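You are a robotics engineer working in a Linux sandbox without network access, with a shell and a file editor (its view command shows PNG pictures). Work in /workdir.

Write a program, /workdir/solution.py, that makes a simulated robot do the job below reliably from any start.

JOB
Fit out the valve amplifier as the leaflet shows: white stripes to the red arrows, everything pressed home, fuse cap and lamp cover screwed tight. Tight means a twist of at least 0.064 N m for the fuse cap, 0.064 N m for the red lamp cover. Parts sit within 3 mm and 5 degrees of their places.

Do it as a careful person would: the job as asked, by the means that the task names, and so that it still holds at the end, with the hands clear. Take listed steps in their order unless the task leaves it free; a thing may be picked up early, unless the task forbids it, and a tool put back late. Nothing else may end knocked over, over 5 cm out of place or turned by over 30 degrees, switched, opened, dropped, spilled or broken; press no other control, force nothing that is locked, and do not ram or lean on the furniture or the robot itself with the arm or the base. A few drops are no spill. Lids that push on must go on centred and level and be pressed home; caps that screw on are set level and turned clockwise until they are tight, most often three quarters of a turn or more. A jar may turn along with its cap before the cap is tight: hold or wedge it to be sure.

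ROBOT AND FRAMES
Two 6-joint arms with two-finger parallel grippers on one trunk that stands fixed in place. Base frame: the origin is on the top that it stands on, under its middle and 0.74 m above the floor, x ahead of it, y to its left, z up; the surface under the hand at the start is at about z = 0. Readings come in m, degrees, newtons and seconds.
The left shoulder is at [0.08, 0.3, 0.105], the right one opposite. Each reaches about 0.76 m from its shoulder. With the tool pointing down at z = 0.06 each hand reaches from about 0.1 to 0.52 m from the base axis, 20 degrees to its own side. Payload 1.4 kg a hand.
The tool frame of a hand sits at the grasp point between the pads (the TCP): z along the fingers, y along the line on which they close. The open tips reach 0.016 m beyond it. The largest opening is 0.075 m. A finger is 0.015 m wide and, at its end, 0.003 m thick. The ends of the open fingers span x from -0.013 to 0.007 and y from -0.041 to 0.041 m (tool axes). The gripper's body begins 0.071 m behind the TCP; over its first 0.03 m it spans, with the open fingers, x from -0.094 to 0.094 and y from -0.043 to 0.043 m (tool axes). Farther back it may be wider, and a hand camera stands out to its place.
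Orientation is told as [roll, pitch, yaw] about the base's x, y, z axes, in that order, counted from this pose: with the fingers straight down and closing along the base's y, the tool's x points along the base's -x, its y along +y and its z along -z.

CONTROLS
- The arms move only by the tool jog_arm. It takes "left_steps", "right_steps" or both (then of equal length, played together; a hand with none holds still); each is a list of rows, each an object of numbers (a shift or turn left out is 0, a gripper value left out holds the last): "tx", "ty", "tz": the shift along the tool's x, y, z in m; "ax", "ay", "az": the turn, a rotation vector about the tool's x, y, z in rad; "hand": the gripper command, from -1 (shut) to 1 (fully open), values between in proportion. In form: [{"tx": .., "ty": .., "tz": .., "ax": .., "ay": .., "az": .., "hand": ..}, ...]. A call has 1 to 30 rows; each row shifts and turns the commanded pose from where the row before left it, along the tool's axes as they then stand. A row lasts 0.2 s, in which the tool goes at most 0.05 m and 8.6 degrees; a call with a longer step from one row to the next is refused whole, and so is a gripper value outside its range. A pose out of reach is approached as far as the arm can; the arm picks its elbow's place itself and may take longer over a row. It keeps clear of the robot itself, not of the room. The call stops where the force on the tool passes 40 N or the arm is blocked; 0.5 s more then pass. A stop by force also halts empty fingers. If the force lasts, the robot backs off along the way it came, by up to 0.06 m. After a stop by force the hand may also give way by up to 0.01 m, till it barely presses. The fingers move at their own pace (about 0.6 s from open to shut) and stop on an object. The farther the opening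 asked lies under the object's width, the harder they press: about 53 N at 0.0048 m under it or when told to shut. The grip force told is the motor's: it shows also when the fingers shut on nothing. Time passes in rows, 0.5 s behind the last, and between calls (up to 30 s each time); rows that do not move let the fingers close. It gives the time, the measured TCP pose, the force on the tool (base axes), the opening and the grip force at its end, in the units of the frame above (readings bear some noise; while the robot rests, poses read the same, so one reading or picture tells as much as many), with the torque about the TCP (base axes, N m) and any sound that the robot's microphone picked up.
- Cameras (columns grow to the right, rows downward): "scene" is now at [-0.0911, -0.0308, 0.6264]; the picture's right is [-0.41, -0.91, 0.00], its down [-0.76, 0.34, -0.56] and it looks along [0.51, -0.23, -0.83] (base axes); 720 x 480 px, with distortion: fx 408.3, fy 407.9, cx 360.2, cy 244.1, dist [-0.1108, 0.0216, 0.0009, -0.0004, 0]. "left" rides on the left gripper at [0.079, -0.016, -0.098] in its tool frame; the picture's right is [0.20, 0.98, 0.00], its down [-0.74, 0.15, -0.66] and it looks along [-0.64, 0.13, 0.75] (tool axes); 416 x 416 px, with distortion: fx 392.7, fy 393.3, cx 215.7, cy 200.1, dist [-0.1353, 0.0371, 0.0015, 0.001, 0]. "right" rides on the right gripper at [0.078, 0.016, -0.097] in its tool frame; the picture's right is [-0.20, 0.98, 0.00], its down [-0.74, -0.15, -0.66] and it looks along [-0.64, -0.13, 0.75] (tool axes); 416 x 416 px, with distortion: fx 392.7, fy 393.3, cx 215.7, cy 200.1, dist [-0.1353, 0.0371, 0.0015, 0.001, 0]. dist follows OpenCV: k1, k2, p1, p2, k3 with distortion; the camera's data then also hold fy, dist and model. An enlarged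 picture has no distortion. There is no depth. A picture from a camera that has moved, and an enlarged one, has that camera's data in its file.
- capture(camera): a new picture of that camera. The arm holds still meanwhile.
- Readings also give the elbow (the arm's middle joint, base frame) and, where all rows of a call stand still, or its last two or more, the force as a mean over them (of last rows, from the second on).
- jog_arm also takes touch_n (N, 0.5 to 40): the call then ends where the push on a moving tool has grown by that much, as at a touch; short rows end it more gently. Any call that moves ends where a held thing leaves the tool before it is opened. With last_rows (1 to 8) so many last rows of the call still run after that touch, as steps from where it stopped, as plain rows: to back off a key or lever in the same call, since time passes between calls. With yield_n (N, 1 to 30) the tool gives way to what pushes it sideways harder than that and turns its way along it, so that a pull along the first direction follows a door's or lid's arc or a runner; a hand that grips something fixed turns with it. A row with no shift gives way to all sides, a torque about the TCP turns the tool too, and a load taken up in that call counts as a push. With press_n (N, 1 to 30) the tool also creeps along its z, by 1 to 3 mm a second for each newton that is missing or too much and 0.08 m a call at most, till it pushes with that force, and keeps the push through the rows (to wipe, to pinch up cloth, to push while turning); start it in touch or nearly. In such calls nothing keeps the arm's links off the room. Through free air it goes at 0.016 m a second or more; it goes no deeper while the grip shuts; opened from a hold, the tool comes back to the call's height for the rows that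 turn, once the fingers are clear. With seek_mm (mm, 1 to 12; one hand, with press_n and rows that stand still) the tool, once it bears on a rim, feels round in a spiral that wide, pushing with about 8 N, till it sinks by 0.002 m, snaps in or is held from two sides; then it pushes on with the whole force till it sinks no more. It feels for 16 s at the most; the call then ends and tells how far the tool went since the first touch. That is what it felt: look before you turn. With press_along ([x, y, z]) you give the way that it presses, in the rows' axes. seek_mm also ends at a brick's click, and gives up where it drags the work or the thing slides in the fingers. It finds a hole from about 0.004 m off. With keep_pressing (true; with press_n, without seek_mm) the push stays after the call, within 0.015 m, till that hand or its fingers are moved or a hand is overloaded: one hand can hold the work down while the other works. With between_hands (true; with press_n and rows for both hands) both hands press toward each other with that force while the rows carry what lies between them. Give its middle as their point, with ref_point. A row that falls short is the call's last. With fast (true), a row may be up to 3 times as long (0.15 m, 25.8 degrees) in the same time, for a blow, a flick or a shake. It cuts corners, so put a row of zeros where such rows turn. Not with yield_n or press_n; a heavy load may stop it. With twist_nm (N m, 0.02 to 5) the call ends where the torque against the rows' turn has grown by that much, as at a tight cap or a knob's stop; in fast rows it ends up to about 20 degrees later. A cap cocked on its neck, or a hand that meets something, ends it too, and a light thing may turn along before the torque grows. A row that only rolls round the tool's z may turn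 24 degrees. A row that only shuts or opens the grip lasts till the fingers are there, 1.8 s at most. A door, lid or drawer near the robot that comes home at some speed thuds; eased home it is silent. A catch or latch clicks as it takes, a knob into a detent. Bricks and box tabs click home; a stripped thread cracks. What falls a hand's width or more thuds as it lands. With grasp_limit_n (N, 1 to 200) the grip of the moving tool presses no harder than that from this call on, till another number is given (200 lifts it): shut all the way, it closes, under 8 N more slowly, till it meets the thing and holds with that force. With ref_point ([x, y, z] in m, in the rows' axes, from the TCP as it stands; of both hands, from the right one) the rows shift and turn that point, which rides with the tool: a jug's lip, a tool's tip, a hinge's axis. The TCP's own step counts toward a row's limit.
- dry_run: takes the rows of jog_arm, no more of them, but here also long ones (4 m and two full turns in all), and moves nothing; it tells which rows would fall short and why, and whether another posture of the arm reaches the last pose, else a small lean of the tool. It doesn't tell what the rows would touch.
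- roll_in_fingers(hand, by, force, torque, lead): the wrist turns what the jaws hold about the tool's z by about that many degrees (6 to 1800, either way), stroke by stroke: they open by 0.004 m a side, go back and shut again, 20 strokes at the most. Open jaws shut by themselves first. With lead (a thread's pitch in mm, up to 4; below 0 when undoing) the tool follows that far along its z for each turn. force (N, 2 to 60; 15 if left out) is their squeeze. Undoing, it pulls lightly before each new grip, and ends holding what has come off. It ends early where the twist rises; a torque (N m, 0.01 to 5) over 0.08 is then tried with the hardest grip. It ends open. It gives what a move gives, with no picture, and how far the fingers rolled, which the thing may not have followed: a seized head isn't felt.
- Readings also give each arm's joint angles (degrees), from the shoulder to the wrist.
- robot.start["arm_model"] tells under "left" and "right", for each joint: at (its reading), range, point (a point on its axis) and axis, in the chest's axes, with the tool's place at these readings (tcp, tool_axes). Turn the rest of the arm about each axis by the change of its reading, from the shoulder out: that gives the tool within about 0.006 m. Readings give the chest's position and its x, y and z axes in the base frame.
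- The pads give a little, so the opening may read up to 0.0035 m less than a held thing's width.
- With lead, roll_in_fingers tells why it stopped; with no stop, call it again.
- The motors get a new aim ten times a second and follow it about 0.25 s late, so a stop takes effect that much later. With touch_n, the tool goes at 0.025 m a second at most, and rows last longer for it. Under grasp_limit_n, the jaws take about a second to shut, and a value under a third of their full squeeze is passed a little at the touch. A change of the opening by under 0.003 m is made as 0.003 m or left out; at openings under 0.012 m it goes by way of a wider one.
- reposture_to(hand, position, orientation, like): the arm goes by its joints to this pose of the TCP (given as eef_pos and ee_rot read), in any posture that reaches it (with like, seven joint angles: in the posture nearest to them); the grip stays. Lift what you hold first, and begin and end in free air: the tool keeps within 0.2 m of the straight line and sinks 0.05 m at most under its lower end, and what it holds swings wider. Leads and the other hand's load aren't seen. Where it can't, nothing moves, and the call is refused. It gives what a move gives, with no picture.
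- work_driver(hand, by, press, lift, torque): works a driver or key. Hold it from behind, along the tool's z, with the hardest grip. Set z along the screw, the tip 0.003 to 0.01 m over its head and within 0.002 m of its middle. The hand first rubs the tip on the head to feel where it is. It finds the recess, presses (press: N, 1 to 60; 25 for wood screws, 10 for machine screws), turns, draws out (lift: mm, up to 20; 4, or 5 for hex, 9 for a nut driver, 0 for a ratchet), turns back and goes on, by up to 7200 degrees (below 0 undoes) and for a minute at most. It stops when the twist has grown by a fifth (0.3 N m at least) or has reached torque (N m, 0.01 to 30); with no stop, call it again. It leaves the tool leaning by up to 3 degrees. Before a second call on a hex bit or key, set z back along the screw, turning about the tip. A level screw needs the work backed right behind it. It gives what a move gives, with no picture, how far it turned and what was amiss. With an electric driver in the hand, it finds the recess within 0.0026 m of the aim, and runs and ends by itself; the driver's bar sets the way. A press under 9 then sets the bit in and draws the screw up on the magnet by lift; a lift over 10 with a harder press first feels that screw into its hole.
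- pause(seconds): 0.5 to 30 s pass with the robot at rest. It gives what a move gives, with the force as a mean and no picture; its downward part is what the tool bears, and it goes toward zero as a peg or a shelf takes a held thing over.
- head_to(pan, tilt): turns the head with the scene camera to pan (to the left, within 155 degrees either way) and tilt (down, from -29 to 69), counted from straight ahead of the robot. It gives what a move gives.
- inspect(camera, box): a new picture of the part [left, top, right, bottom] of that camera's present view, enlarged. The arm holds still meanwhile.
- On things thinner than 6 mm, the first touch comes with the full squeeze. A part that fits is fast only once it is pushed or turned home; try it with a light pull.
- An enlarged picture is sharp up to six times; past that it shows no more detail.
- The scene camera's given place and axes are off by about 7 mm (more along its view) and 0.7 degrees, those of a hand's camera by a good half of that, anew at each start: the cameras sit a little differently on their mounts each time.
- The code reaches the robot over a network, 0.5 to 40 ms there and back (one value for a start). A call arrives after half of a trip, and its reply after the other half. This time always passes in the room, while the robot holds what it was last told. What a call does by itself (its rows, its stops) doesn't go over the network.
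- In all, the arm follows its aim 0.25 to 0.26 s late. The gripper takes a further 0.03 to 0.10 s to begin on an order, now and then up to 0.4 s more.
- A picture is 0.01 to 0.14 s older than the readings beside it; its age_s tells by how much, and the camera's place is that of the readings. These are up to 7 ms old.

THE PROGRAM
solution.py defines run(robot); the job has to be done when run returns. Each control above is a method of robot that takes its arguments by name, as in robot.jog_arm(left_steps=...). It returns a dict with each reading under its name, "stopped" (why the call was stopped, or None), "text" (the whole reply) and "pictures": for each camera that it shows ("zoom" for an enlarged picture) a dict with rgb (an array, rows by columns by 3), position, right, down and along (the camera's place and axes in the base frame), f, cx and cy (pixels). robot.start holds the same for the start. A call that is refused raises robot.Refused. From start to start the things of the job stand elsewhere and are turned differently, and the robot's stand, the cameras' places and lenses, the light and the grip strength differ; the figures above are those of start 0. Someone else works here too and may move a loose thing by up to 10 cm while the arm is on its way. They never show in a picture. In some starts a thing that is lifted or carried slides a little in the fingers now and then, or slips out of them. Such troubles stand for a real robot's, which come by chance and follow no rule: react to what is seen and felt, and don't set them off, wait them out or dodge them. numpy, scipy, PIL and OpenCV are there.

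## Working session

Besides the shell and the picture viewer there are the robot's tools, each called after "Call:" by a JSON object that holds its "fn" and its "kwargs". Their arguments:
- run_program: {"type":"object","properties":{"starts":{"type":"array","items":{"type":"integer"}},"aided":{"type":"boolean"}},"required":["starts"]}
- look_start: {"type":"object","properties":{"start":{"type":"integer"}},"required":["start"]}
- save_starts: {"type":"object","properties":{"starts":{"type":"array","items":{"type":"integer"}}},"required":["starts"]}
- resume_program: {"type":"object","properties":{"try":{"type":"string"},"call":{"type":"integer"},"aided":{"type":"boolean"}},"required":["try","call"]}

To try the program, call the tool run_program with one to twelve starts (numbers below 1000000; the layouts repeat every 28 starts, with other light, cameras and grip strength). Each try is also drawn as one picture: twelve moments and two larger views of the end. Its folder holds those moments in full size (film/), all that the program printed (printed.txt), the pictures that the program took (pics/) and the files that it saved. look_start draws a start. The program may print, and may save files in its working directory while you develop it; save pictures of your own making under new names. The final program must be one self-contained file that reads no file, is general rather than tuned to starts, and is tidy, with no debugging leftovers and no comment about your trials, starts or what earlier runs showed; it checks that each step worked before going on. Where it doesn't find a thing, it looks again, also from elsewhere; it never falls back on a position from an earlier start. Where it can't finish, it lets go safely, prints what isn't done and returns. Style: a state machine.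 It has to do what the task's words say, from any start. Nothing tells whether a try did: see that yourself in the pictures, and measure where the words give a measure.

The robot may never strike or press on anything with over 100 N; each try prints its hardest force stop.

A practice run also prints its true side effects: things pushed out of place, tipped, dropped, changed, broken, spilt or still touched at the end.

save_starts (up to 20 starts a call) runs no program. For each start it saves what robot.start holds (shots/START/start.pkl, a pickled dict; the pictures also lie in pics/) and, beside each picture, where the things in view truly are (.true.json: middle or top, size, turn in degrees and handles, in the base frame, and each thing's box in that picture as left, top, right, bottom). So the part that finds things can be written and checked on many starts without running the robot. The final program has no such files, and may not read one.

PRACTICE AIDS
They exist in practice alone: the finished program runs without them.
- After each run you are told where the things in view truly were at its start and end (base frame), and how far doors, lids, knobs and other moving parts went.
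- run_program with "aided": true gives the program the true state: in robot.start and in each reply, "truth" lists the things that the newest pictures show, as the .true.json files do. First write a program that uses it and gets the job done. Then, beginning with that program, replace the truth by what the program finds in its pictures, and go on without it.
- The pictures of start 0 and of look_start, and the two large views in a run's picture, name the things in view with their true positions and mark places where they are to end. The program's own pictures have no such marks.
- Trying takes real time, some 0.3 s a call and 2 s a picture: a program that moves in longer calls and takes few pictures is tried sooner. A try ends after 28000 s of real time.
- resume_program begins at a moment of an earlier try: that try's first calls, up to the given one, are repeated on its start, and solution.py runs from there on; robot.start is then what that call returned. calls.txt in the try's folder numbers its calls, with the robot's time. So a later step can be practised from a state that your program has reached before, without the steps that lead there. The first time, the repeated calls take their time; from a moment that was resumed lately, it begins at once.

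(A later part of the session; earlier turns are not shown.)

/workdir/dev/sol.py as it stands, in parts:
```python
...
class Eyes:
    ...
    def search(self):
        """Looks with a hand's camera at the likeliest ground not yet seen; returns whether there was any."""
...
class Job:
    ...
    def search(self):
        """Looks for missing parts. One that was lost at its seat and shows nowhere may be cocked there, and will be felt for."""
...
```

```bash
cd /workdir; grep -n "def own_arm_gaps" -B2 -A22 src/40_space.py; grep -n "^class Router" -A32 src/40_space.py; sed -n 28,185p runs/040_start31/log.txt | cut -c1-190
```

```text
101-
102-
103:def own_arm_gaps(side, joints):
104-    """How far palm, knuckles and camera are from where the robot would stop them: near the upper arm, an arm's foot or the mast."""
105-    upper, *_, tool = link_frames(side, np.reshape(joints, (-1, 6)))
106-    points = [(-0.035, 0, -0.055), (-0.01, 0, -0.08), (0.085, -0.016 * SIDES[side], -0.109)]
107-    least = rod((0, 0, 0), (0, 0, UPPER_ARM), 0).distance(apply(inverse(upper) @ tool, points)) - (0.11, 0, 0.062)
108-    points = apply(tool, points) * (1, SIDES[side], 1)
109-    for bar, keep_off in KEEP_OFF:
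110-        least = np.minimum(least, bar.distance(points) - keep_off)
111-    return least.min(-1)
112-
113-
114-def arm_solids(side, joints):
115-    """The arm and its hand, without the fingers."""
116-    upper, fore, wrist, _, tool = link_frames(side, joints)
117-    lens = (0.085, -0.016 * SIDES[side], -0.109)
118-    return [rod(upper[:3, 3], fore[:3, 3], 0.045), rod(apply(fore, (-0.06, 0, 0.03)), apply(fore, (0.07, 0, 0.03)), 0.065),
119-            rod(apply(fore, (0, 0, 0.06)), wrist[:3, 3], 0.045), box(wrist, (-0.045, -0.045, -0.11), (0.105, 0.045, 0.045)),
120-            box(tool, (-0.1, -0.047, -0.095), (0.008, 0.047, -0.058)), cylinder(tool, 0.033, -0.17, -0.09, (-0.044, 0)),
121-            rod(apply(tool, (-0.02, 0, -0.122)), apply(tool, lens), 0.009), box(tool @ pose(place=lens), [-0.02] * 3, [0.02] * 3)]
122-
123-
124-def idle_arm(side, joints):
125-    """The space that the other arm has to keep out of."""
171:class Router:
172-    """Finds routes for one arm, with what rides on its tool, among solids."""
173-
174-    ROOM, RANGE = 0.022, (JOINT_LOW + 7 * DEG, JOINT_HIGH - 7 * DEG)
175-
176-    def __init__(self, side, solids, on_tool):
177-        self.side, self.solids, self.on_tool = side, solids, on_tool
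178-
179-    def all_gaps(self, joints):
180-        """How far the arm is from the solids, from losing its way, and from where the robot might stop it as too near to itself."""
181-        return np.array([gaps(self.solids, *arm_spheres(self.side, joints, self.on_tool)), wrist_room(joints), own_arm_gaps(self.side, joints)])
182-
183-    def gaps(self, joints):
184-        """The least gap; nearness to the robot itself is no danger, and is made to count for little."""
185-        solid, wrist, own = self.all_gaps(joints)
186-        return np.min([solid, wrist, np.maximum(own, 0.0025 + 0.1 * own)], 0)
187-
188-    def ways_out(self, joints):
189-        """Postures above this one and nearer to the shoulder."""
190-        tool = tool_pose(self.side, joints)
191-        inward = unit((arm_root(self.side) - tool[:3, 3]) * (1, 1, 0))
192-        shifts = [UP * up + inward * back for up, back in ((0.03, 0), (0.07, 0), (0.12, 0), (0.07, 0.04), (0.13, 0.06), (0.19, 0.1))]
193-        found = joints_for(self.side, np.array([shifted(tool, shift) for shift in shifts + [-0.06 * tool[:3, 2]]]))
194-        raised = [joints - np.array([0, bend, 0, 0, 0, 0]) * DEG for bend in (8, 18, 32)]
195-        folded = [np.r_[joints[0], np.array([-20, 100, 60, 90]) * DEG, joints[5]]]
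196-        return np.clip(np.concatenate([found[~np.isnan(found).any(1)], raised, folded]), *self.RANGE)
197-
198-    def route(self, start, goal):
199-        """Postures from the start to the goal, joined by free straight joint moves."""
200-        ends = np.array([start, goal])
201-        end_gaps, end_places = self.all_gaps(ends)[:, None] - 0.0015, tool_pose(self.side, ends)[:, :3, 3]
202-
203-        def is_free(first, second):
 151 grasp cpu 0.5 
 158 carry cpu 1.0 -> lay [-179.7 -319.2   17. ] toolz [   0.1    0.1 -100. ]
 158    inhand #4 q 0.59 reg 0 stripe 0 d [0.6 0.2 0. ] [ 0.4 -0.2 -0. ] foot [-179.6 -320.9   37.9] err [-0.2 -2.2  3.8] tyaw -93/-180 ttilt 91
 162 set_down cpu 0.4 
 162 choose cpu 0.9 === tall valve at [-237.5  344.7   15.4] stands 0 may_seat 1 cost 2.9 left
 170    check #5 q 0.46 moved [ 2.8  5.  -1.1] stripe 0 or 1 err [-0.2 -0.2 -0.7] tyaw -157/113 ttilt 90
 174    check #6 q 0.49 moved [0.4 0.2 3.1] stripe 0 or 1 err [0.3 0.1 1. ] tyaw -157/113 ttilt 90
 174    level 0.0 -> [ 0. -0. -0.]
 174 approach cpu 1.3 
 180    settled in 5.1 s [-0.5 -0.6  2.5]
 182    take w 29.9 miss [-0.4 -0.6  2.6] F [0.7 0.5 1.8] toolz [ 20.2 -47.9 -85.4] lean 60
 183    inhand #7 q 0.40 reg 0 stripe 0 d [-0.2  1.7  0. ] [0.5 0.  0. ] foot [-219.1  312.5   54.6] err [-0.1  0.1  1.5] tyaw -155/113 ttilt 89
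 183 grasp cpu 0.4 
 186    rack left n 4 True el 70 d [1.2 2.4] -0.1 cam moved [ 0.6 -0.8  1.4] [-0.1 -0.3 -0.1]
 188 carry cpu 0.3 -> hole [-74.5 316.1   8. ] toolz [-24.2 -83.1 -50. ]
 188    inhand #8 q 0.41 reg 0 stripe 0 d [-0.2 -0.3 -0. ] [0. 0. 0.] foot [-62.6 360.   45.7] err [ 0.7 -0.5 -0.3] tyaw 59/-16 ttilt 1
 188    rack left n 3 True el 69 d [ 0.2 -0.3] -0.0 cam moved [ 0.   0.3 -0.1] [0. 0. 0.]
 190    inhand #9 q 0.49 reg 0 stripe 0 d [ 0.  -1.8 -0.1] [-1. -0.  0.] foot [-76.3 317.8  44.5] err [ 0.7 -0.7 -0.5] tyaw 59/-16 ttilt 2
 190    rack left n 2 True el 68 d [-0.  -0.2] -0.0 cam moved [0.4 0.1 0.3] [-0. -0.  0.]
 191    inhand #10 q 0.51 reg 0 stripe 0 d [-0.1 -0.  -0.1] [-0. -0.  0.] foot [-75.3 319.8  41.9] err [ 0.5 -1.5 -0.1] tyaw 59/-16 ttilt 1
 191    rack left n 2 True el 69 d [ 0.  -0.1] 0.0 cam moved [-0.2  0.  -0.2] [ 0.  0. -0.]
 198    hover miss [-3.8 -0.1  1.5]
 203    push 4.0 foot [-73.9 322.7  14. ] F [ 1.2 -3.1 -0.6]
 204    slide [-0.9  0.4  0. ] -> False foot [-73.5 322.5  14.2] aim [-73.  318.1   8. ]
 210    hover miss [-2.4  1.5  0.1]
 212    touch_rim -> True foot [-89.  319.9  21.7] aim [-73.  318.1   8. ]
 212    inhand #11 q 0.48 reg 0 stripe 0 d [-0.4 -0.6 -1.7] [-0. -0.  0.] foot [-89.5 319.4  20. ] err [-0.1 -0.6 -2. ] tyaw 58/-16 ttilt 3
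 212    rack left n 3 True el 68 d [-0.6  1.7] -0.4 cam moved [ 0.5 -0.5  0.8] [-0.1 -0.2 -0.1]
 215    hover miss [-0.2  1.8  4.6]
 220    push 4.0 foot [-73.1 324.7  16. ] F [-0.3 -1.2  2.2]
 220    slide [ 0.9 -0.3 -0. ] -> False foot [-73.1 324.7  16. ] aim [-73.5 320.4   8. ]
 227    hover miss [-4.2  0.8 -0. ]
 229    touch_rim -> True foot [-89.3 322.9  20.2] aim [-73.5 320.4   8. ]
 229    inhand #12 q 0.37 reg 0 stripe 0 d [ 0.   0.  -0.2] [0.2 0.  0. ] foot [-89.2 322.9  20. ] err [ 0.1 -1.6 -2. ] tyaw 58/-16 ttilt 2
 229    rack left n 3 True el 68 d [-0.1 -0.2] -0.1 cam moved [ 0.4 -0.2  0.6] [-0.1 -0.1  0. ]
 236    hover miss [-6.3  1.7 -1.1]
 241    push 4.0 foot [-81.6 322.9  16.2] F [ 1.3  0.9 -1.2]
 241    slide [-0.9  0.3  0. ] -> False foot [-81.6 322.9  16.2] aim [-74.7 316.6   8. ]
 241    inhand #13 q 0.38 reg 0 stripe 0 d [0.3 0.8 3. ] [0. 0. 0.] foot [-81.  323.5  19.2] err [ 0.5 -0.7  0.1] tyaw 58/-16 ttilt 2
 241    rack left n 3 True el 70 d [-0.2 -0.1] 0.0 cam moved [ 0.5 -0.1  0.5] [-0.  -0.2 -0. ]
 244    hover miss [-0.4  1.3  4.3]
 249    push 4.0 foot [-68.  328.5  19.1] F [ 1.  -1.3  0.2]
 249    slide [ 0.9 -0.3 -0. ] -> False foot [-68.  328.5  19.1] aim [-72.5 323.8   8. ]
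 249    inhand #14 q 0.46 reg 0 stripe 0 d [0.1 0.2 0.9] [-1.3 -0.   0. ] foot [-67.9 328.6  20. ] err [1.8 0.7 1. ] tyaw 58/-16 ttilt 1
 249    rack left n 3 True el 71 d [0.4 0.4] 0.1 cam moved [ 0.3 -0.8  1.2] [-0.2 -0.2 -0.1]
 252    hover miss [-0.1  1.9  5.9]
 257    push 4.0 foot [-75.3 325.7  20. ] F [ 0.9 -1.1  0.3]
 257    slide [-0.9  0.4  0. ] -> False foot [-75.3 325.7  20. ] aim [-73.3 320.5   8. ]
 257    inhand #15 q 0.45 reg 0 stripe 0 d [ 0.2 -0.2  0. ] [-0.2 -0.   0. ] foot [-75.2 325.5  20. ] err [0.1 0.4 1. ] tyaw 59/-16 ttilt 2
 257    rack left n 3 True el 72 d [-0.7  0.3] -0.3 cam moved [0.8 0.  0.6] [-0.1 -0.1  0. ]
 257 TROUBLE in set_down : the tall valve does not go in
 259 recover cpu 0.0 
 265    rack left n 3 True el 55 d [-0.3 -0.1] 0.3 cam moved [-0.1  0.2 -0.2] [ 0.1  0.  -0. ]
 266 carry cpu 1.3 -> hole [-74.5 316.1   8. ] toolz [ 82.6  19.4 -52.9]
 266    inhand #16 q 0.43 reg 0 stripe 0 d [ 0.3  0.2 -0. ] [0.1 0.  0. ] foot [-75.6 317.3  46.6] err [-0.9 -1.3  2.6] tyaw 178/103 ttilt 0
 266    rack left n 4 True el 70 d [ 0.1 -0.1] -0.2 cam moved [ 0.2  0.6 -0.2] [ 0.1 -0.   0. ]
 268    inhand #17 q 0.42 reg 0 stripe 0 d [ 0.1  0.5 -0. ] [0.9 0.  0. ] foot [-75.8 320.6  44.7] err [-0.3 -0.3  2.7] tyaw 178/103 ttilt 0
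 268    rack left n 4 True el 71 d [0.1 0.1] -0.0 cam moved [-0.2  0.1 -0.3] [ 0.1 -0.  -0.1]
 271    hover miss [-1.   0.1  4.5]
 276    push 4.0 foot [-78.2 323.7  14. ] F [ 2.5  3.2 -0.5]
 277    slide [-0.1  1.   0. ] -> False foot [-78.  323.3  14.1] aim [-74.1 321.    8. ]
 281    hover miss [ 0.3  0.5 -1.8]
 282    touch_rim -> True foot [-67.7 308.4  24.3] aim [-74.1 321.    8. ]
 282    inhand #18 q 0.35 reg 0 stripe 0 d [-0.6 -0.7 -2.6] [0.1 0.  0. ] foot [-66.8 308.1  21.8] err [ 0.6 -1.3 -0.2] tyaw 178/104 ttilt 3
 282    rack left n 4 True el 68 d [-0.8  0.1] -0.2 cam moved [0.6 0.2 0.5] [ 0.  -0.2  0. ]
 286    hover miss [-1.5  1.4  4.9]
 291    push 4.0 foot [-78.  319.4  14.4] F [ 1.5 -1.3  1. ]
 292    slide [ 0.1 -1.  -0. ] -> False foot [-77.6 319.1  14.8] aim [-74.8 321.4   8. ]
 298    hover miss [0.6 2.3 0.4]
 300    touch_rim -> True foot [-69.6 309.   22.1] aim [-74.8 321.4   8. ]
 300    inhand #19 q 0.35 reg 0 stripe 0 d [-0.6  0.8 -2.1] [1.3 0.  0. ] foot [-70.2 308.2  20. ] err [ 1.6 -2.  -2. ] tyaw 177/103 ttilt 2
 300    rack left n 4 True el 68 d [0.1 0.3] 0.1 cam moved [-0.1  0.5 -0.2] [ 0.3 -0.  -0.1]
 303    hover miss [-0.5 -0.2  4.7]
 308    push 4.0 foot [-83.3 325.9  17.3] F [-0.9 -5.7  0.8]
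 308    slide [-0.1  1.   0. ] -> False foot [-83.3 325.9  17.3] aim [-78.6 321.    8. ]
 308    inhand #20 q 0.31 reg 0 stripe 0 d [ 0.7 -0.3  2.7] [-0.3 -0.   0. ] foot [-83.1 326.7  20. ] err [ 0.5 -0.9  1. ] tyaw 178/104 ttilt 1
 308    rack left n 3 True el 70 d [-0.8  0.5] -0.0 cam moved [-0.1  0.3 -0.6] [0.1 0.1 0. ]
 311    hover miss [-1.4  0.6  5.9]
 316    push 4.0 foot [-74.  319.7  19.2] F [0.6 0.2 0.8]
 316    slide [ 0.1 -1.  -0. ] -> False foot [-74.  319.7  19.2] aim [-71.7 322.6   8. ]
 316    inhand #21 q 0.37 reg 0 stripe 0 d [-0.4  1.9  0.7] [0.2 0.  0. ] foot [-75.7 318.7  20. ] err [-1.3 -1.5  1. ] tyaw 179/104 ttilt 0
 316    rack left n 4 True el 70 d [ 0.1 -0.3] -0.1 cam moved [0.4 0.2 0.5] [ 0.  -0.1  0. ]
 319    hover miss [-0.3  1.4  5.5]
 324    push 4.0 foot [-78.7 324.   13.1] F [1.5 0.8 0.1]
 325    slide [-0.1  1.   0. ] -> False foot [-78.8 323.2  13.7] aim [-75.3 321.9   8. ]
 332    hover miss [ 0.2 -0.5  2.3]
 334    touch_rim -> True foot [-69.6 310.3  23.5] aim [-75.3 321.9   8. ]
 334    inhand #22 q 0.32 reg 0 stripe 0 d [-0.3 -0.3 -2.8] [0.5 0.  0. ] foot [-69.2 310.2  20.7] err [ 0.8 -1.2 -1.3] tyaw 178/104 ttilt 4
 334    rack left n 4 True el 67 d [0.8 1.3] -0.2 cam moved [-0.4 -0.4  0.2] [ 0.1 -0.1 -0.2]
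 334 TROUBLE in set_down : the tall valve does not go in
 335 recover cpu 0.0 
 339 carry cpu 0.4 -> lay [-66.4 409.3  16. ] toolz [ -0.1 -47.7 -87.9]
 339    inhand #23 q 0.28 reg 0 stripe 0 d [0. 0. 0.] [ 0. -0.  0.] foot [-68.1 408.2  43.4] err [ 1.3 -1.8 -0.3] tyaw -171/90 ttilt 87
 341    inhand #24 q 0.30 reg 0 stripe 0 d [ 0.3 -2.4  0.1] [-2.2 -0.   0. ] foot [-68.  408.9  39.4] err [ 1.1 -1.2 -0.4] tyaw -171/90 ttilt 87
 342    inhand #25 q 0.33 reg 0 stripe 0 d [0.5 0.1 0. ] [-0.1 -0.   0. ] foot [-66.9 409.4  41.5] err [ 1.  -1.6 -0.2] tyaw -179/90 ttilt 90
 348 set_down cpu 2.1 
 348 choose cpu 0.0 
 351 check_chassis cpu 0.2 
 351 choose cpu 1.0 === tall valve at [-67.8 459.3  16. ] stands 0 may_seat 1 cost 2.1 left
 355    check #26 q 0.43 moved [-1.7  3.1 -1. ] stripe 0 or 1 err [ 1.1 -0.7  0.4] tyaw -179/91 ttilt 90
 360    check #27 q 0.48 moved [-0.7  1.6 -1.3] stripe 0 or 1 err [ 0.5  0.8 -0.9] tyaw -179/91 ttilt 90
 360    level -1.9 -> [0.  0.  1.5]
 360 approach cpu 1.4 
 366    settled in 5.1 s [-0.1  0.   3.3]
 367    take w 29.9 miss [-0.3 -0.5  2.8] F [0.9 0.  0.6] toolz [  0.9 -63.7 -77.1] lean 50
 368    inhand #28 q 0.48 reg 0 stripe 0 d [ 0.1 -0.8 -1.3] [-0.6 -0.3  0. ] foot [-69.9 434.8  45.9] err [0.9 0.7 0.5] tyaw -179/91 ttilt 90
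 368 grasp cpu 0.5 
 374    rack left n 5 True el 42 d [0.8 1.1] 0.1 cam moved [ 0.2 -0.8  0.4] [-0.1 -0.1 -0. ]
 376 carry cpu 0.6 -> hole [-74.4 323.6   8. ] toolz [-40.  -64.  -65.6]
 376    inhand #29 q 0.44 reg 0 stripe 0 d [-0.1 -0.5  1. ] [-0.4  0.2 -0. ] foot [-74.  326.9  47. ] err [ 0.3 -0.8  0. ] tyaw 41/-141 ttilt 1
 376    rack left n 0 False el 1 d [0. 0.] -0.0 cam moved [ 0. -0. -0.] [0. 0. 0.]
 377    inhand #30 q 0.44 reg 0 stripe 0 d [-0.3 -0.6 -0.5] [-0.2  0.1 -0. ] foot [-74.3 327.7  43.6] err [ 1.3  0.1 -0.4] tyaw 41/-141 ttilt 0
 377    rack left n 0 False el 0 d [0. 0.] -0.0 cam moved [ 0. -0. -0.] [0. 0. 0.]
 385    hover miss [-2.   1.8 -1.3]
 390    push 4.0 foot [-76.6 328.9  15.6] F [-0.7 -2.  -2. ]
 390    slide [-0.8  0.5  0. ] -> False foot [-76.6 328.9  15.6] aim [-73.7 324.6   8. ]
 396    hover miss [-3.   1.8 -0.4]
 398    touch_rim -> True foot [-67.1 318.8  21.7] aim [-73.7 324.6   8. ]
 398    inhand #31 q 0.42 reg 0 stripe 0 d [ 1.8  1.6 -1.5] [0.3 0.1 0. ] foot [-67.4 316.4  20.2] err [-0.6 -2.4 -1.8] tyaw 42/-141 ttilt 0
 398    rack left n 0 False el -1 d [0. 0.] -0.0 cam moved [ 0. -0. -0.] [0. 0. 0.]
 405    hover miss [-3.1  2.5 -1.2]
 410    push 4.0 foot [-78.6 330.9  17.1] F [-0.2  0.8  1.1]
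 410    slide [-0.8  0.5  0. ] -> False foot [-78.6 330.9  17.1] aim [-73.7 324.6   8. ]
 410    inhand #32 q 0.42 reg 0 stripe 0 d [-2.9 -1.3  2.4] [0.1 0.3 0. ] foot [-77.3 333.7  19.5] err [0.3 0.7 0.5] tyaw 42/-141 ttilt 1
 410    rack left n 0 False el 1 d [0. 0.] -0.0 cam moved [ 0. -0.  0.] [0. 0. 0.]
 417    hover miss [-3.   1.5 -3.1]
 422    push 4.0 foot [-76.7 329.5  15.1] F [-1.1 -0.7 -0.9]
 423    slide [-0.8  0.5  0. ] -> False foot [-76.4 328.8  14. ] aim [-75.7 321.2   8. ]
 430    hover miss [-2.1  1.2  0.3]
 432    touch_rim -> True foot [-64.4 318.2  22.4] aim [-73.7 324.6   8. ]
 432    inhand #33 q 0.42 reg 0 stripe 0 d [ 2.5  1.4 -1.9] [ 0.2 -0.5 -0. ] foot [-65.4 315.6  20.5] err [-0.4 -2.6 -1.5] tyaw 42/-140 ttilt 1
 432    rack left n 0 False el -1 d [0. 0.] -0.0 cam moved [0. 0. 0.] [0. 0. 0.]
 439    hover miss [-1.8  1.  -1.7]
 444    push 4.0 foot [-82.5 333.2  17.6] F [ 0.2 -0.4  0.4]
 444    slide [-0.8  0.5  0. ] -> False foot [-82.5 333.2  17.6] aim [-71.7 327.9   8. ]
 444    inhand #34 q 0.46 reg 0 stripe 0 d [-2.7 -0.9  2.4] [0.1 0.4 0. ] foot [-81.  335.7  20. ] err [1.6 1.6 1. ] tyaw 42/-140 ttilt 1
 444    rack left n 1 False el 0 d [0. 0.] -0.0 cam moved [ 0. -0.  0.] [0. 0. 0.]
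 451    hover miss [-2.4  1.1 -1.2]
 456    push 4.0 foot [-76.3 331.6  16.9] F [-0.2 -1.6 -0.5]
 456    slide [-0.8  0.5  0. ] -> False foot [-76.3 331.6  16.9] aim [-73.7 324.6   8. ]
 456    inhand #35 q 0.45 reg 0 stripe 0 d [-0.6 -0.7  0.4] [ 0.1 -0.3 -0. ] foot [-76.3 332.5  17.3] err [1.4 2.6 1.3] tyaw 41/-141 ttilt 1
 456    rack left n 0 False el 1 d [0. 0.] -0.0 cam moved [ 0. -0. -0.] [0. 0. 0.]
 456 TROUBLE in set_down : the tall valve does not go in
 457 recover cpu 0.0 
 460    rack left n 4 True el 42 d [-1.5  2.2] -0.7 cam moved [ 0.4 -0.6  0.6] [-0.1 -0.1  0. ]
 463 carry cpu 0.4 -> hole [-75.7 261.6   8. ] toolz [ 72.1 -22.  -65.7]
 463    inhand #36 q 0.48 reg 11 stripe 0 d [-1.6 -0.2 -0.3] [-0.3  1.  -0. ] foot [-79.  265.4  43.2] err [-3.1  0.4  2.1] tyaw 146/-36 ttilt 1
 463    rack left n 2 True el 1 d [ 0.1 -0. ] -0.1 cam moved [1.1 0.1 1.2] [-0.1 -0.2  0.1]
 470    hover miss [-2.9  2.4 -3.1]
 475    push 4.0 foot [-81.3 274.3  21.1] F [-0.5  1.7  0. ]
 475    slide [-0.3  0.9  0. ] -> False foot [-81.3 274.3  21.1] aim [-76.6 266.1   8. ]
 475    inhand #37 q 0.53 reg 0 stripe 0 d [ 2.2  1.3 -1.1] [ 0.4 -0.6 -0. ] foot [-78.8 274.1  20. ] err [-0.3  1.4  1. ] tyaw 145/-37 ttilt 0
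 475    rack left n 3 True el -0 d [0.8 1.3] -0.4 cam moved [-0.2 -1.   0.4] [-0.1 -0.1 -0.1]
 478    hover miss [-0.2  2.1  5.1]
 483    push 4.0 foot [-81.2 268.6  15.1] F [ 0.4  0.4 -0.8]
 484    slide [ 0.3 -0.9 -0. ] -> True foot [-80.9 268.4  13. ] aim [-76.  268.1   8. ]
 487 set_down cpu 1.2 
 487 choose cpu 0.9 === tall valve at [-76.  268.1  58. ] stands 1 may_seat 1 cost 0.3 right
```

```bash
cd /workdir; cat > /tmp/w/t8.py <<'E'
import glob,re,sys,collections
import numpy as np
V=lambda s:np.array([float(x) for x in s.split()])
R=collections.defaultdict(list)
for f in sorted(glob.glob('/workdir/runs/'+sys.argv[1]+'_start*/log.txt')):
    kind=None; o=None
    for l in open(f):
        m=re.search(r'=== (.*?) at.* (left|right)',l)
        if m: kind=m[1]; side=m[2]
        m=re.search(r'-> (SEAT|hole)',l)
        if m: o=[]; R['hole' if m[1]=='hole' else kind].append((f.split('/')[3].replace('start',''),side[0],o))
        m=re.search(r'slide .*-> (\w+) foot \[(.*?)\] aim \[(.*?)\]',l)
        if m: o.append('%s%.0f'%(m[1][0],V(m[2])[2]))
        m=re.search(r'lower -> (\w+) foot \[(.*?)\] aim \[(.*?)\]',l)
        if m: o.append('%s%.0f'%(m[1][0].lower(),V(m[2])[2]))
for k,v in R.items():
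    print('==',k,len(v),'first time',sum(len(o)==1 and o[0][0] in 'Tt' for _,_,o in v))
    print('; '.join(f'{n}{s} '+' '.join(o) for n,s,o in v if len(o)>1 or o and o[0][0] not in 'Tt'))
E
python3 /tmp/w/t8.py '0[34][09]'
```

```text
== fuse cap 11 first time 10
040_37r f87 t79
== red lamp cover 10 first time 8
039_1r f68
== hole 136 first time 119
039_5r F19 F20 F19 F21 F20; 039_5r F19 F20 F20 F17 F23; 040_31l F14 F16 F16 F19 F20; 040_31l F14 F15 F17 F19 F14; 040_31l F16 F17 F14 F18 F17; 040_31l F21 T13; 040_31l F14 F14 F16 F18 T10; 040_31l F12 T11; 040_33r F17 F20 F23 T7; 040_39r F23 T10; 040_39r F20 T10; 040_39r F19 F20 F20 F20 T10; 040_39r F21 T12; 040_46l F20 T10; 040_50r F20 F20 F20 F20 T9; 040_50l F19 T10
== tall valve 19 first time 19

== cream knob 31 first time 19
040_33r F69 F68 T59; 040_37r F71 F70 F68 F69 F69; 040_37r F70 F69 F68 F69 F68; 040_37r F71 F69 F68 F69 F68; 040_37r F69 F68 F70 F66 T62; 040_37r F70 F66 T61; 040_39r F70 T60; 040_40r F71 F70 F70 T60; 040_43r F70 T60; 040_43r F70 T61; 040_50r F69 T59
== blue capacitor 17 first time 16

== white fuse 8 first time 6
040_31r F79 T64; 040_43r F80 T62
== pilot bulb 8 first time 6
040_31r F69 T60; 040_37r F68 T57
== short valve 27 first time 27

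== rectifier valve 8 first time 8

== valve shield 31 first time 29
040_37r f59 f58 f59 t56; 040_37r f59 f59 f59 f59 t56
```

```bash
cd /workdir; cat src/20_calibration.py | sed -n 75,330p
```

```text
def peak_of(scores):
    """Best score and its place between the cells, or None where that lies on the border."""
    i, j = np.unravel_index(np.argmax(scores), scores.shape)
    if not (0 < i < scores.shape[0] - 1 and 0 < j < scores.shape[1] - 1):
        return None
    place = []
    for k, (a, b, c) in ((i, scores[i - 1:i + 2, j]), (j, scores[i, j - 1:j + 2])):
        place.append(k + 0.5 * (a - c) / min(a - 2 * b + c, -1e-9))
    return scores[i, j], np.array(place)


def pattern(half, step, ground, discs):
    """A square drawing of discs, each given as x, y, radius and shade."""
    cells = np.arange(-round(half / step), round(half / step) + 1) * step
    drawing = np.full((len(cells), len(cells)), ground, np.float32)
    for x, y, radius, shade in discs:
        cover = np.clip((radius - np.hypot(cells[:, None] - x, cells - y)) / (1.5 * step) + 0.5, 0, 1)
        drawing += (cover * (shade - drawing)).astype(np.float32)
    return drawing


def find_pattern(picture, grey, frame, centre, drawing, step, reach, least):
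    """The pixel at which a flat pattern shows that is expected round a point of the frame."""
    cells = np.arange(-(len(drawing) // 2 + round(reach / step)), len(drawing) // 2 + round(reach / step) + 1) * step
    grid = np.stack(np.broadcast_arrays(cells[:, None], cells, 0.0), -1) + centre
    pixels = picture.project(apply(frame, grid))
    patch = sample(grey, pixels)
    found = peak_of(cv2.matchTemplate(patch, drawing, cv2.TM_CCOEFF_NORMED))
    if found is None or found[0] < least or patch.std() < 6:
        return None
    pixel = picture.project(apply(frame, centre + np.append(found[1] - round(reach / step), 0) * step))
    return pixel if picture.holds(pixel, 0.6 * step * len(drawing) / 2 / picture.scale_at(apply(frame, centre))) else None


def chassis_marks(picture, chassis, screens, reach=None):
    """Points of the chassis and their pixels: whole sockets and dials within a reach, else single holes and dots."""
    grey = picture.rgb.min(2).astype(np.float32)
    if reach:
        step = 0.0006
        socket = pattern(0.019, step, 0.5, [(0, 0, 0.0158, 1), (0, 0, 0.0042, 0), (-0.004, 0, 0.002, 0)]
                         + [(x, y, 0.0014, 0.1) for x, y in PIN_HOLES])
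        dial = cv2.GaussianBlur(pattern(0.019, step, 0, [(x, y, 0.0014, 1) for x, y in DIAL_DOTS]), (0, 0), 1)
        wanted = [((x, y, SOCKET_Z), socket, 0.7) for x, y in FRONT_SOCKETS + BACK_SOCKETS]
        wanted += [((x, y, DECK_Z), dial, 0.45) for x, y in SHAFTS]
    else:
        step, reach = 0.0003, 0.0018
        hole = cv2.GaussianBlur(pattern(0.0027, step, 1, [(0, 0, 0.0014, 0)]), (0, 0), 1)
        dot = cv2.GaussianBlur(pattern(0.003, step, 0, [(0, 0, 0.001, 1)]), (0, 0), 1.3)
        wanted = [((x + u, y + v, SOCKET_Z), hole, 0.8) for x, y in FRONT_SOCKETS + BACK_SOCKETS for u, v in PIN_HOLES]
        wanted += [((x + u, y + v, DECK_Z), dot, 0.8) for x, y in SHAFTS for u, v in DIAL_DOTS]
    points, pixels = [], []
    eye, places = picture.frame[:3, 3], apply(chassis, [centre for centre, _, _ in wanted]) + 0.002 * UP
    shows = (unit(eye - places)[:, 2] > 0.2) & picture.holds(picture.project(places), 0) & ~screens.hide(eye, places)
    for centre, drawing, least in itertools.compress(wanted, shows):
        pixel = find_pattern(picture, grey, chassis, np.array(centre), drawing, step, reach, least)
        if pixel is not None:
            points.append(centre)
            pixels.append(pixel)
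    return np.reshape(points, (-1, 3)), np.reshape(pixels, (-1, 2))


class Calibration:
    """A Kalman filter over the chassis' pose, the cameras' mounts and the errors of the joints.

    Each camera also has a passing error that is forgotten as its joints move on, so that
    the latest look at the chassis counts most while the arm stays near that posture.
    """

    PASSING = {"scene": np.array([3e-4] * 3 + [0.03 * DEG] * 3), "arm": np.array([0.1, 0.06, 0.06, 0.12, 0.14, 0.1]) * DEG}
    MOUNT_SPREAD = [0.003, 0.003, 0.008] + [0.35 * DEG] * 3

    def __init__(self, start):
        blocks = {"chassis": ([0, 0, 0], [0.02, 0.02, 0.05]), "rack": ([0, 0, 0], [0, 0, 0]),
                  "scene mount": ([0] * 6, [0.005, 0.005, 0.015] + [0.6 * DEG] * 3),
                  "scene passing": ([0] * 6, self.PASSING["scene"])}
        self.nominal_mount, self.joints, self.play, self.local = {}, {}, {}, dict.fromkeys(SIDES, 0.0)
        for side in SIDES:
            blocks[side + " mount"] = ([0] * 6, self.MOUNT_SPREAD)
            blocks[side + " zero"] = ([0] * 6, np.array([0.7, 0.7, 0.7, 1.5, 1.5, 2.5]) * DEG)
            blocks[side + " flex"] = (np.array([0, 0.03, 0.03, 0.3, 0.3, 0]) * DEG, np.array([0, 0.05, 0.05, 0.3, 0.3, 0]) * DEG)
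            blocks[side + " play"] = (np.array([0.12, 0.03, 0.02, 0.02, 0.05, 0.04]) * DEG,
                                      np.array([0.06, 0.02, 0.02, 0.04, 0.05, 0.05]) * DEG)
            blocks[side + " sag"] = (np.array([0, 0, 0, 0.11, 0.15, 0]) * DEG, np.array([0, 0, 0, 0.1, 0.1, 0]) * DEG)
            blocks[side + " passing"] = ([0] * 6, self.PASSING["arm"])
            tool = read_tool(start, side)
            self.nominal_mount[side] = inverse(tool) @ Picture(side, start["pictures"][side]).told
            self.joints[side], self.play[side] = joints_for(side, tool), np.zeros(6)
        ends = np.cumsum([len(mean) for mean, _ in blocks.values()])
        self.at = {name: np.arange(end - len(blocks[name][0]), end) for name, end in zip(blocks, ends)}
        self.state = np.concatenate([mean for mean, _ in blocks.values()]).astype(float)
        self.covariance = np.diag(np.concatenate([spread for _, spread in blocks.values()]) ** 2 + 1e-14)

    @property
    def chassis(self):
        return flat_pose(*self.state[self.at["chassis"]])

    def forget(self, block, kept, spread):
        index = self.at[block]
        self.state[index] *= kept
        gain = np.ones(len(self.state))
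        gain[index] = kept
        self.covariance *= np.outer(gain, gain)
        self.covariance[index, index] += (1 - np.square(kept)) * np.square(spread)

    def place_chassis(self, x, y, yaw):
        self.forget("chassis", 0.0, [0.015, 0.015, 0.04])
        self.state[self.at["chassis"]] = x, y, yaw

    def head_moved(self):
        self.forget("scene passing", 0.0, self.PASSING["scene"])

    def arm_moved(self, side, joints):
        change = joints - self.joints[side]
        self.joints[side] = joints
        self.play[side] = np.clip(self.play[side] - change / (0.15 * DEG), -1, 1)
        self.forget(side + " passing", np.exp(-abs(change) / (12 * DEG)), self.PASSING["arm"])

    def joint_errors(self, side, torques, state=None):
        state = self.state if state is None else state
        zero, flex, play, sag, passing = (state[self.at[f"{side} {name}"]] for name in ("zero", "flex", "play", "sag", "passing"))
        return zero + flex * torques + play * self.play[side] + sag * np.tanh(torques / 0.1) + passing + self.local[side]

    def true_joints(self, side, read):
        return read + self.joint_errors(side, gravity_torques(side, read))

    def read_joints(self, side, true):
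        rough = true - self.joint_errors(side, gravity_torques(side, true))
        return true - self.joint_errors(side, gravity_torques(side, rough))

    def mount(self, side, state=None):
        state = self.state if state is None else state
        return self.nominal_mount[side] @ from_step(state[self.at[side + " mount"]])

    def camera_model(self, picture):
        """The camera's true pose as a function of the filter's state."""
        side = picture.camera
        if side == "scene":
            return lambda state: picture.told @ from_step(state[self.at["scene mount"]] + state[self.at["scene passing"]])
        read = joints_for(side, picture.told @ inverse(self.nominal_mount[side]))
        torques = gravity_torques(side, read)
        return lambda state: tool_pose(side, read + self.joint_errors(side, torques, state)) @ self.mount(side, state)

    def locate(self, picture):
        picture.frame = self.camera_model(picture)(self.state)

    def fitted(self, picture, camera, points, pixels, noise):
        """State, covariance and pixel misses after taking in where points show; camera gives its pose among them for a state."""
        used = np.concatenate([index for name, index in self.at.items() if name.startswith((picture.camera, "chassis", "rack"))])
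        state, weights = self.state.copy(), np.ones(len(points))
        for turn in range(4):
            frame = camera(state)
            if turn < 2:
                moves = np.zeros((6, len(state)))
                moves[:, used] = step_between(frame, np.array([camera(state + 1e-5 * e) for e in np.eye(len(state))[used]])).T / 1e-5
            expected, pixel_slopes = slopes(lambda step: picture.project(points, frame @ from_step(step)), np.zeros(6))
            misses = np.linalg.norm(pixels - expected, axis=1)
            if turn:
                weights = 1 / (1 + (misses / (2.5 * noise)) ** 2) ** 2
            scale = (np.sqrt(weights) / noise)[:, None]
            rows, triangle = np.linalg.qr((pixel_slopes * scale[..., None]).reshape(-1, 6))
            measure = triangle @ moves
            gain = np.linalg.solve(measure @ self.covariance @ measure.T + np.eye(len(measure)), measure @ self.covariance).T
            state = self.state + gain @ (rows.T @ ((pixels - expected) * scale).ravel() + measure @ (state - self.state))
        covariance = self.covariance - gain @ measure @ self.covariance
        return state, (covariance + covariance.T) / 2, misses

    def take_in(self, picture, screens, reach=None):
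        """Refines the calibration from a picture of the chassis; returns how many marks agree."""
        camera = self.camera_model(picture)

        def over_chassis(state):
            return inverse(flat_pose(*state[self.at["chassis"]])) @ camera(state)

        self.locate(picture)
        chassis, count = self.chassis, 0
        scale = picture.scale_at(chassis[:3, 3] + UP * DECK_Z)
        for search in ([reach, 0.004] if reach else []):
            points, pixels = chassis_marks(picture, chassis, screens, search)
            if len(points) < 2:
                break
            state = self.fitted(picture, over_chassis, points, pixels, max(0.0008 / scale, 0.5))[0]
            picture.frame, chassis = camera(state), flat_pose(*state[self.at["chassis"]])
        points, pixels = chassis_marks(picture, chassis, screens)
        if len(points) >= 5:
            noise = max(0.00015 / scale, 0.35)
            state, covariance, misses = self.fitted(picture, over_chassis, points, pixels, noise)
            count = int(np.sum(misses < 2.5 * noise))
            if count >= max(5, 0.6 * len(points)):
                self.state, self.covariance = state, covariance
            else:
                count = 0
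        self.locate(picture)
        return count

    def seek_chassis(self, picture, screens):
        """Takes in a picture in which the chassis may stand elsewhere by now; returns whether it does."""
        before, ends = self.state[self.at["chassis"]], [(0, -0.15, 0), (0, 0.15, 0)]
        for turn, shift in itertools.product((0, -6 * DEG, 6 * DEG), [0 * UP, *(0.025 * circle(6))]):
            trial = copy.deepcopy(self)
            trial.place_chassis(*(before + shift + turn * UP))
            if trial.take_in(picture, screens, 0.018) >= 12:
                if np.linalg.norm(apply(trial.chassis, ends) - apply(self.chassis, ends), axis=1).max() < 0.003:
                    return False
                self.state, self.covariance = trial.state, trial.covariance
                self.fix_chassis()
                return True
        return False

    def take_in_rack(self, picture, rack, holes, pixels, doubt):
        """Refines the calibration and the rack's pose, which may be off by the doubt, from its holes; None if they disagree."""
        camera, noise = self.camera_model(picture), max(0.0003 / picture.scale_at(rack[:3, 3]), 0.5)
        self.forget("rack", 0.0, [doubt, doubt, doubt / 0.15])
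        self.forget(picture.camera + " passing", 0.9, 8 * self.PASSING["scene" if picture.camera == "scene" else "arm"])

        def moved(state):
            return rack @ flat_pose(*state[self.at["rack"]])

        state, covariance, misses = self.fitted(picture, lambda state: inverse(moved(state)) @ camera(state), holes, pixels, noise)
        if np.median(misses) > 3 * noise:
            return None
        self.state, self.covariance = state, covariance
        self.locate(picture)
        return moved(state)

    def take_in_fingertips(self, pictures, opening):
        """Refines a hand camera's mount from the open fingers, which are dark in all of its pictures."""
        lens, side, half, reach = pictures[0], pictures[0].camera, 26, 14
        shade = np.minimum(np.max([picture.rgb.max(2) for picture in pictures], 0), 110).astype(np.float32)
        state, covariance = self.state, self.covariance
        for _ in range(2):
            tips, pixels = [], []
            for outline in ((FINGERTIP + (0, opening / 2, 0)) * (1, sign, 1) for sign in (-1, 1)):
                corners = lens.project(outline, self.mount(side, state))
                centre = np.round(corners[0] + (0, 15))
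                drawing = np.full((8 * (2 * half + 1),) * 2, 255, np.uint8)
                cv2.fillPoly(drawing, [np.round(8 * (corners - centre + half) + 3.5).astype(np.int32)], 0)
                drawing = cv2.resize(drawing, None, fx=1 / 8, fy=1 / 8, interpolation=cv2.INTER_AREA).astype(np.float32)
                patch = cv2.getRectSubPix(shade, (2 * (half + reach) + 1,) * 2, tuple(centre))
                found = peak_of(cv2.matchTemplate(patch, drawing, cv2.TM_CCOEFF_NORMED))
                if found and found[0] > 0.85:
                    tips.append(outline[0])
                    pixels.append(corners[0] + found[1][::-1] - reach)
            if len(tips) < 2:
                return False
            state, covariance, _ = self.fitted(lens, functools.partial(self.mount, side), np.array(tips), np.array(pixels), 0.6)
        self.state, self.covariance = state, covariance
        return True

    def take_in_level(self, picture, point, level):
        """Corrects an arm's height, till it moves elsewhere, by a point known to lie at a level; returns the change of its pose."""
        side, before = picture.camera, inverse(picture.frame)
        joints = self.true_joints(side, self.joints[side])
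        raised = shifted(tool_pose(side, joints), 0.8 * np.clip(level - point[2], -0.007, 0.007) * UP)
        self.local[side] = self.local[side] + np.nan_to_num(joints_for(side, raised) - joints)
        self.locate(picture)
        return picture.frame @ before
```

```bash
cd /workdir; sed -n 1040,1145p runs/040_start37/log.txt | grep -v "twist\|push " | cut -c1-150
```

```text
2433    ! jog_arm stopped in row 5 (right hand): the held thing left the tool; the commanded pose is now the measured one
2443    ! jog_arm stopped in row 5 (right hand): the held thing left the tool; the commanded pose is now the measured one
2445 screw cpu 1.2 
2445 choose cpu 5.9 === cream knob at [-100.8 -313.    17.6] stands 1 may_seat 1 cost 0.6 right
2454    check #246 q 0.70 moved [-0.5 -0.2 -0.9] stripe 0 or 1 
2456    check #247 q 0.81 moved [0.9 2.2 0.1] stripe 0 or 1 
2456    level 0.2 -> [-0.   0.  -0.2]
2456 approach cpu 0.9 
2459    take w 19.1 miss [-0.   0.1 -1.2] F [ 1.8 -0.4  1. ] toolz [ 11.9  -0.4 -99.3] lean 8
2460    inhand #248 q 0.86 reg 0 stripe 0 d [ 0.1  0.1 -0.1] [ 0.5 -0.3 -0. ] foot [-105.6 -310.9   39.3] 
2460 grasp cpu 0.4 
2465 carry cpu 0.9 -> SEAT [-63.5 150.   59. ] toolz [ -7.1  12.7 -98.9]
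2465    inhand #249 q 0.78 reg 0 stripe 0 d [-0.   0.4  0.3] [ 0.3 -0.2 -0. ] foot [-61.4 149.2  85.1] 
2465    holder [-63.5 150.   55.5] d [0. 0. 0.]
2466    inhand #250 q 0.76 reg 0 stripe 0 d [-0.5 -0.6 -0.2] [0.1 0.1 0. ] foot [-63.8 149.7  81.5] 
2466    holder [-63.5 150.   55.5] d [0. 0. 0.]
2469    hover miss [-0.3 -0.3 -0.3]
2474    slide [ 0.6  0.8 -0. ] -> False foot [-63.  153.2  70.9] aim [-63.5 150.   59. ]
2474    inhand #251 q 0.81 reg 0 stripe 0 d [-1.   0.8 -1.6] [0.1 0.  0. ] foot [-62.8 154.5  69.3] 
2474    holder [-63.5 150.   55.5] d [0. 0. 0.]
2481    hover miss [-1.2  0.4  0.5]
2486    slide [ 0.6  0.8 -0. ] -> False foot [-60.8 154.8  69.6] aim [-63.5 150.   59. ]
2486    inhand #252 q 0.76 reg 0 stripe 0 d [-0.5 -0.2 -0.8] [-0.1 -0.2  0. ] foot [-61.3 155.2  68.8] 
2486    holder [-63.5 150.   55.5] d [0. 0. 0.]
2492    hover miss [-0.2 -2.  -0. ]
2497    slide [ 0.6  0.8 -0. ] -> False foot [-58.7 154.8  68.5] aim [-62.4 149.2  59. ]
2497    inhand #253 q 0.80 reg 0 stripe 0 d [0.4 0.2 0.4] [-0.   0.1 -0. ] foot [-58.4 154.5  68.9] 
2497    holder [-63.5 150.   55.5] d [0. 0. 0.]
2501    hover miss [0.  0.  2.5]
2506    slide [ 0.6  0.8 -0. ] -> False foot [-62.9 155.3  69. ] aim [-64.6 150.8  59. ]
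2506    inhand #254 q 0.76 reg 0 stripe 0 d [-0.6 -0.3 -0.3] [ 0.  -0.2 -0. ] foot [-63.4 155.7  68.7] 
2506    holder [-63.5 150.   55.5] d [0. 0. 0.]
2512    hover miss [-0.2  0.4 -1.2]
2516    slide [ 0.6  0.8 -0. ] -> False foot [-60.4 155.7  68.8] aim [-63.5 150.   59. ]
2516    inhand #255 q 0.78 reg 0 stripe 0 d [0.4 0.2 0.3] [-0.1  0.2 -0. ] foot [-60.  155.4  69.2] 
2516    holder [-63.5 150.   55.5] d [0. 0. 0.]
2516 TROUBLE in insert : the cream knob does not go in
2518 recover cpu 0.0 
2520 carry cpu 0.2 -> SEAT [-63.5 150.   59. ] toolz [-14.6   3.5 -98.9]
2520    inhand #256 q 0.55 reg 0 stripe 0 d [0.7 0.  0.7] [-0.2  0.4 -0. ] foot [-60.5 150.1  81. ] 
2520    holder [-63.5 150.   55.5] d [0. 0. 0.]
2524    hover miss [ 0.1 -0.2 -1.3]
2529    slide [ 0.6  0.8 -0. ] -> False foot [-60.1 155.3  69.8] aim [-63.5 150.   59. ]
2529    inhand #257 q 0.69 reg 0 stripe 0 d [-1.5  0.5 -1.2] [0.2 0.3 0. ] foot [-61.4 156.1  68.6] 
2529    holder [-63.5 150.   55.5] d [0. 0. 0.]
2532    hover miss [ 0.2 -0.6  3.1]
2536    slide [ 0.6  0.8 -0. ] -> False foot [-61.3 155.8  68.7] aim [-63.5 150.   59. ]
2536    inhand #258 q 0.62 reg 0 stripe 0 d [-0.2 -0.2 -0.2] [0.3 0.3 0. ] foot [-61.6 155.7  68.5] 
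2536    holder [-63.5 150.   55.5] d [0. 0. 0.]
2542    hover miss [-0.5  0.  -0.1]
2547    slide [ 0.6  0.8 -0. ] -> False foot [-60.2 153.5  68.5] aim [-62.4 149.2  59. ]
2547    inhand #259 q 0.66 reg 0 stripe 0 d [-0.3  0.1  0. ] [0.  0.3 0. ] foot [-60.5 153.7  68.5] 
2547    holder [-63.5 150.   55.5] d [0. 0. 0.]
2551    hover miss [-0.  -0.4 -0.2]
2556    slide [ 0.6  0.8 -0. ] -> False foot [-61.9 156.1  68.9] aim [-64.6 150.8  59. ]
2556    inhand #260 q 0.70 reg 0 stripe 0 d [ 0.3 -0.  -0.4] [-0.   0.5 -0. ] foot [-61.6 156.   68.5] 
2556    holder [-63.5 150.   55.5] d [0. 0. 0.]
2559    hover miss [-0.  -0.7  0.4]
2565    slide [ 0.6  0.8 -0. ] -> False foot [-60.4 156.   68.2] aim [-63.5 150.   59. ]
2565    inhand #261 q 0.75 reg 0 stripe 0 d [ 0.5 -0.4  0.3] [-0.4 -0.7  0. ] foot [-60.  155.6  68.5] 
2565    holder [-63.5 150.   55.5] d [0. 0. 0.]
2565 TROUBLE in insert : the cream knob does not go in
2566 recover cpu 0.0 
2570 carry cpu 0.2 -> SEAT [-63.5 150.   59. ] toolz [  2.5  12.8 -99.1]
2570    inhand #262 q 0.83 reg 0 stripe 0 d [ 1.9 -0.5  2.2] [-0.3 -0.6  0. ] foot [-65.8 146.6  84.1] 
2570    holder [-63.5 150.   55.5] d [0. 0. 0.]
2571    inhand #263 q 0.84 reg 0 stripe 0 d [0.1 0.1 0.1] [ 0.1 -0.1 -0. ] foot [-64.1 149.   82. ] 
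2571    holder [-63.5 150.   55.5] d [0. 0. 0.]
2577    hover miss [-0.9 -1.1 -0.5]
2582    slide [-0.6 -0.8  0. ] -> False foot [-66.  149.3  70.6] aim [-63.5 150.   59. ]
2582    inhand #264 q 0.85 reg 0 stripe 0 d [-1.2  0.3 -1.7] [0.2 0.  0. ] foot [-65.4 150.4  68.9] 
2582    holder [-63.5 150.   55.5] d [0. 0. 0.]
2589    hover miss [-0.9 -0.2  0.3]
2594    slide [ 0.6  0.8 -0. ] -> False foot [-59.2 154.1  69.4] aim [-63.5 150.   59. ]
2594    inhand #265 q 0.77 reg 0 stripe 0 d [-0.6 -0.2 -0.6] [-0.2 -0.2  0. ] foot [-59.2 154.7  68.8] 
2594    holder [-63.5 150.   55.5] d [0. 0. 0.]
2598    hover miss [-0.3 -0.   0.9]
2603    slide [-0.6 -0.8  0. ] -> False foot [-68.6 148.3  68.3] aim [-64.5 150.8  59. ]
2603    inhand #266 q 0.89 reg 0 stripe 0 d [0.4 0.3 0.4] [0.2 0.1 0. ] foot [-68.4 147.9  68.7] 
2603    holder [-63.5 150.   55.5] d [0. 0. 0.]
2608    hover miss [-0.4 -0.  -1.9]
2613    slide [ 0.6  0.8 -0. ] -> False foot [-60.3 154.   69.1] aim [-62.5 149.2  59. ]
2613    inhand #267 q 0.84 reg 0 stripe 0 d [-0.4  0.1 -0.5] [-0.1 -0.1  0. ] foot [-60.1 154.3  68.7] 
2613    holder [-63.5 150.   55.5] d [0. 0. 0.]
2620    hover miss [ 0.1 -0.4 -1.7]
2624    slide [-0.6 -0.8  0. ] -> False foot [-66.  147.6  68.2] aim [-63.5 150.   59. ]
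2624    inhand #268 q 0.90 reg 0 stripe 0 d [ 0.4 -0.1  0.4] [0.1 0.1 0. ] foot [-66.2 147.3  68.6] 
2624    holder [-63.5 150.   55.5] d [0. 0. 0.]
2624 TROUBLE in insert : the cream knob does not go in
```

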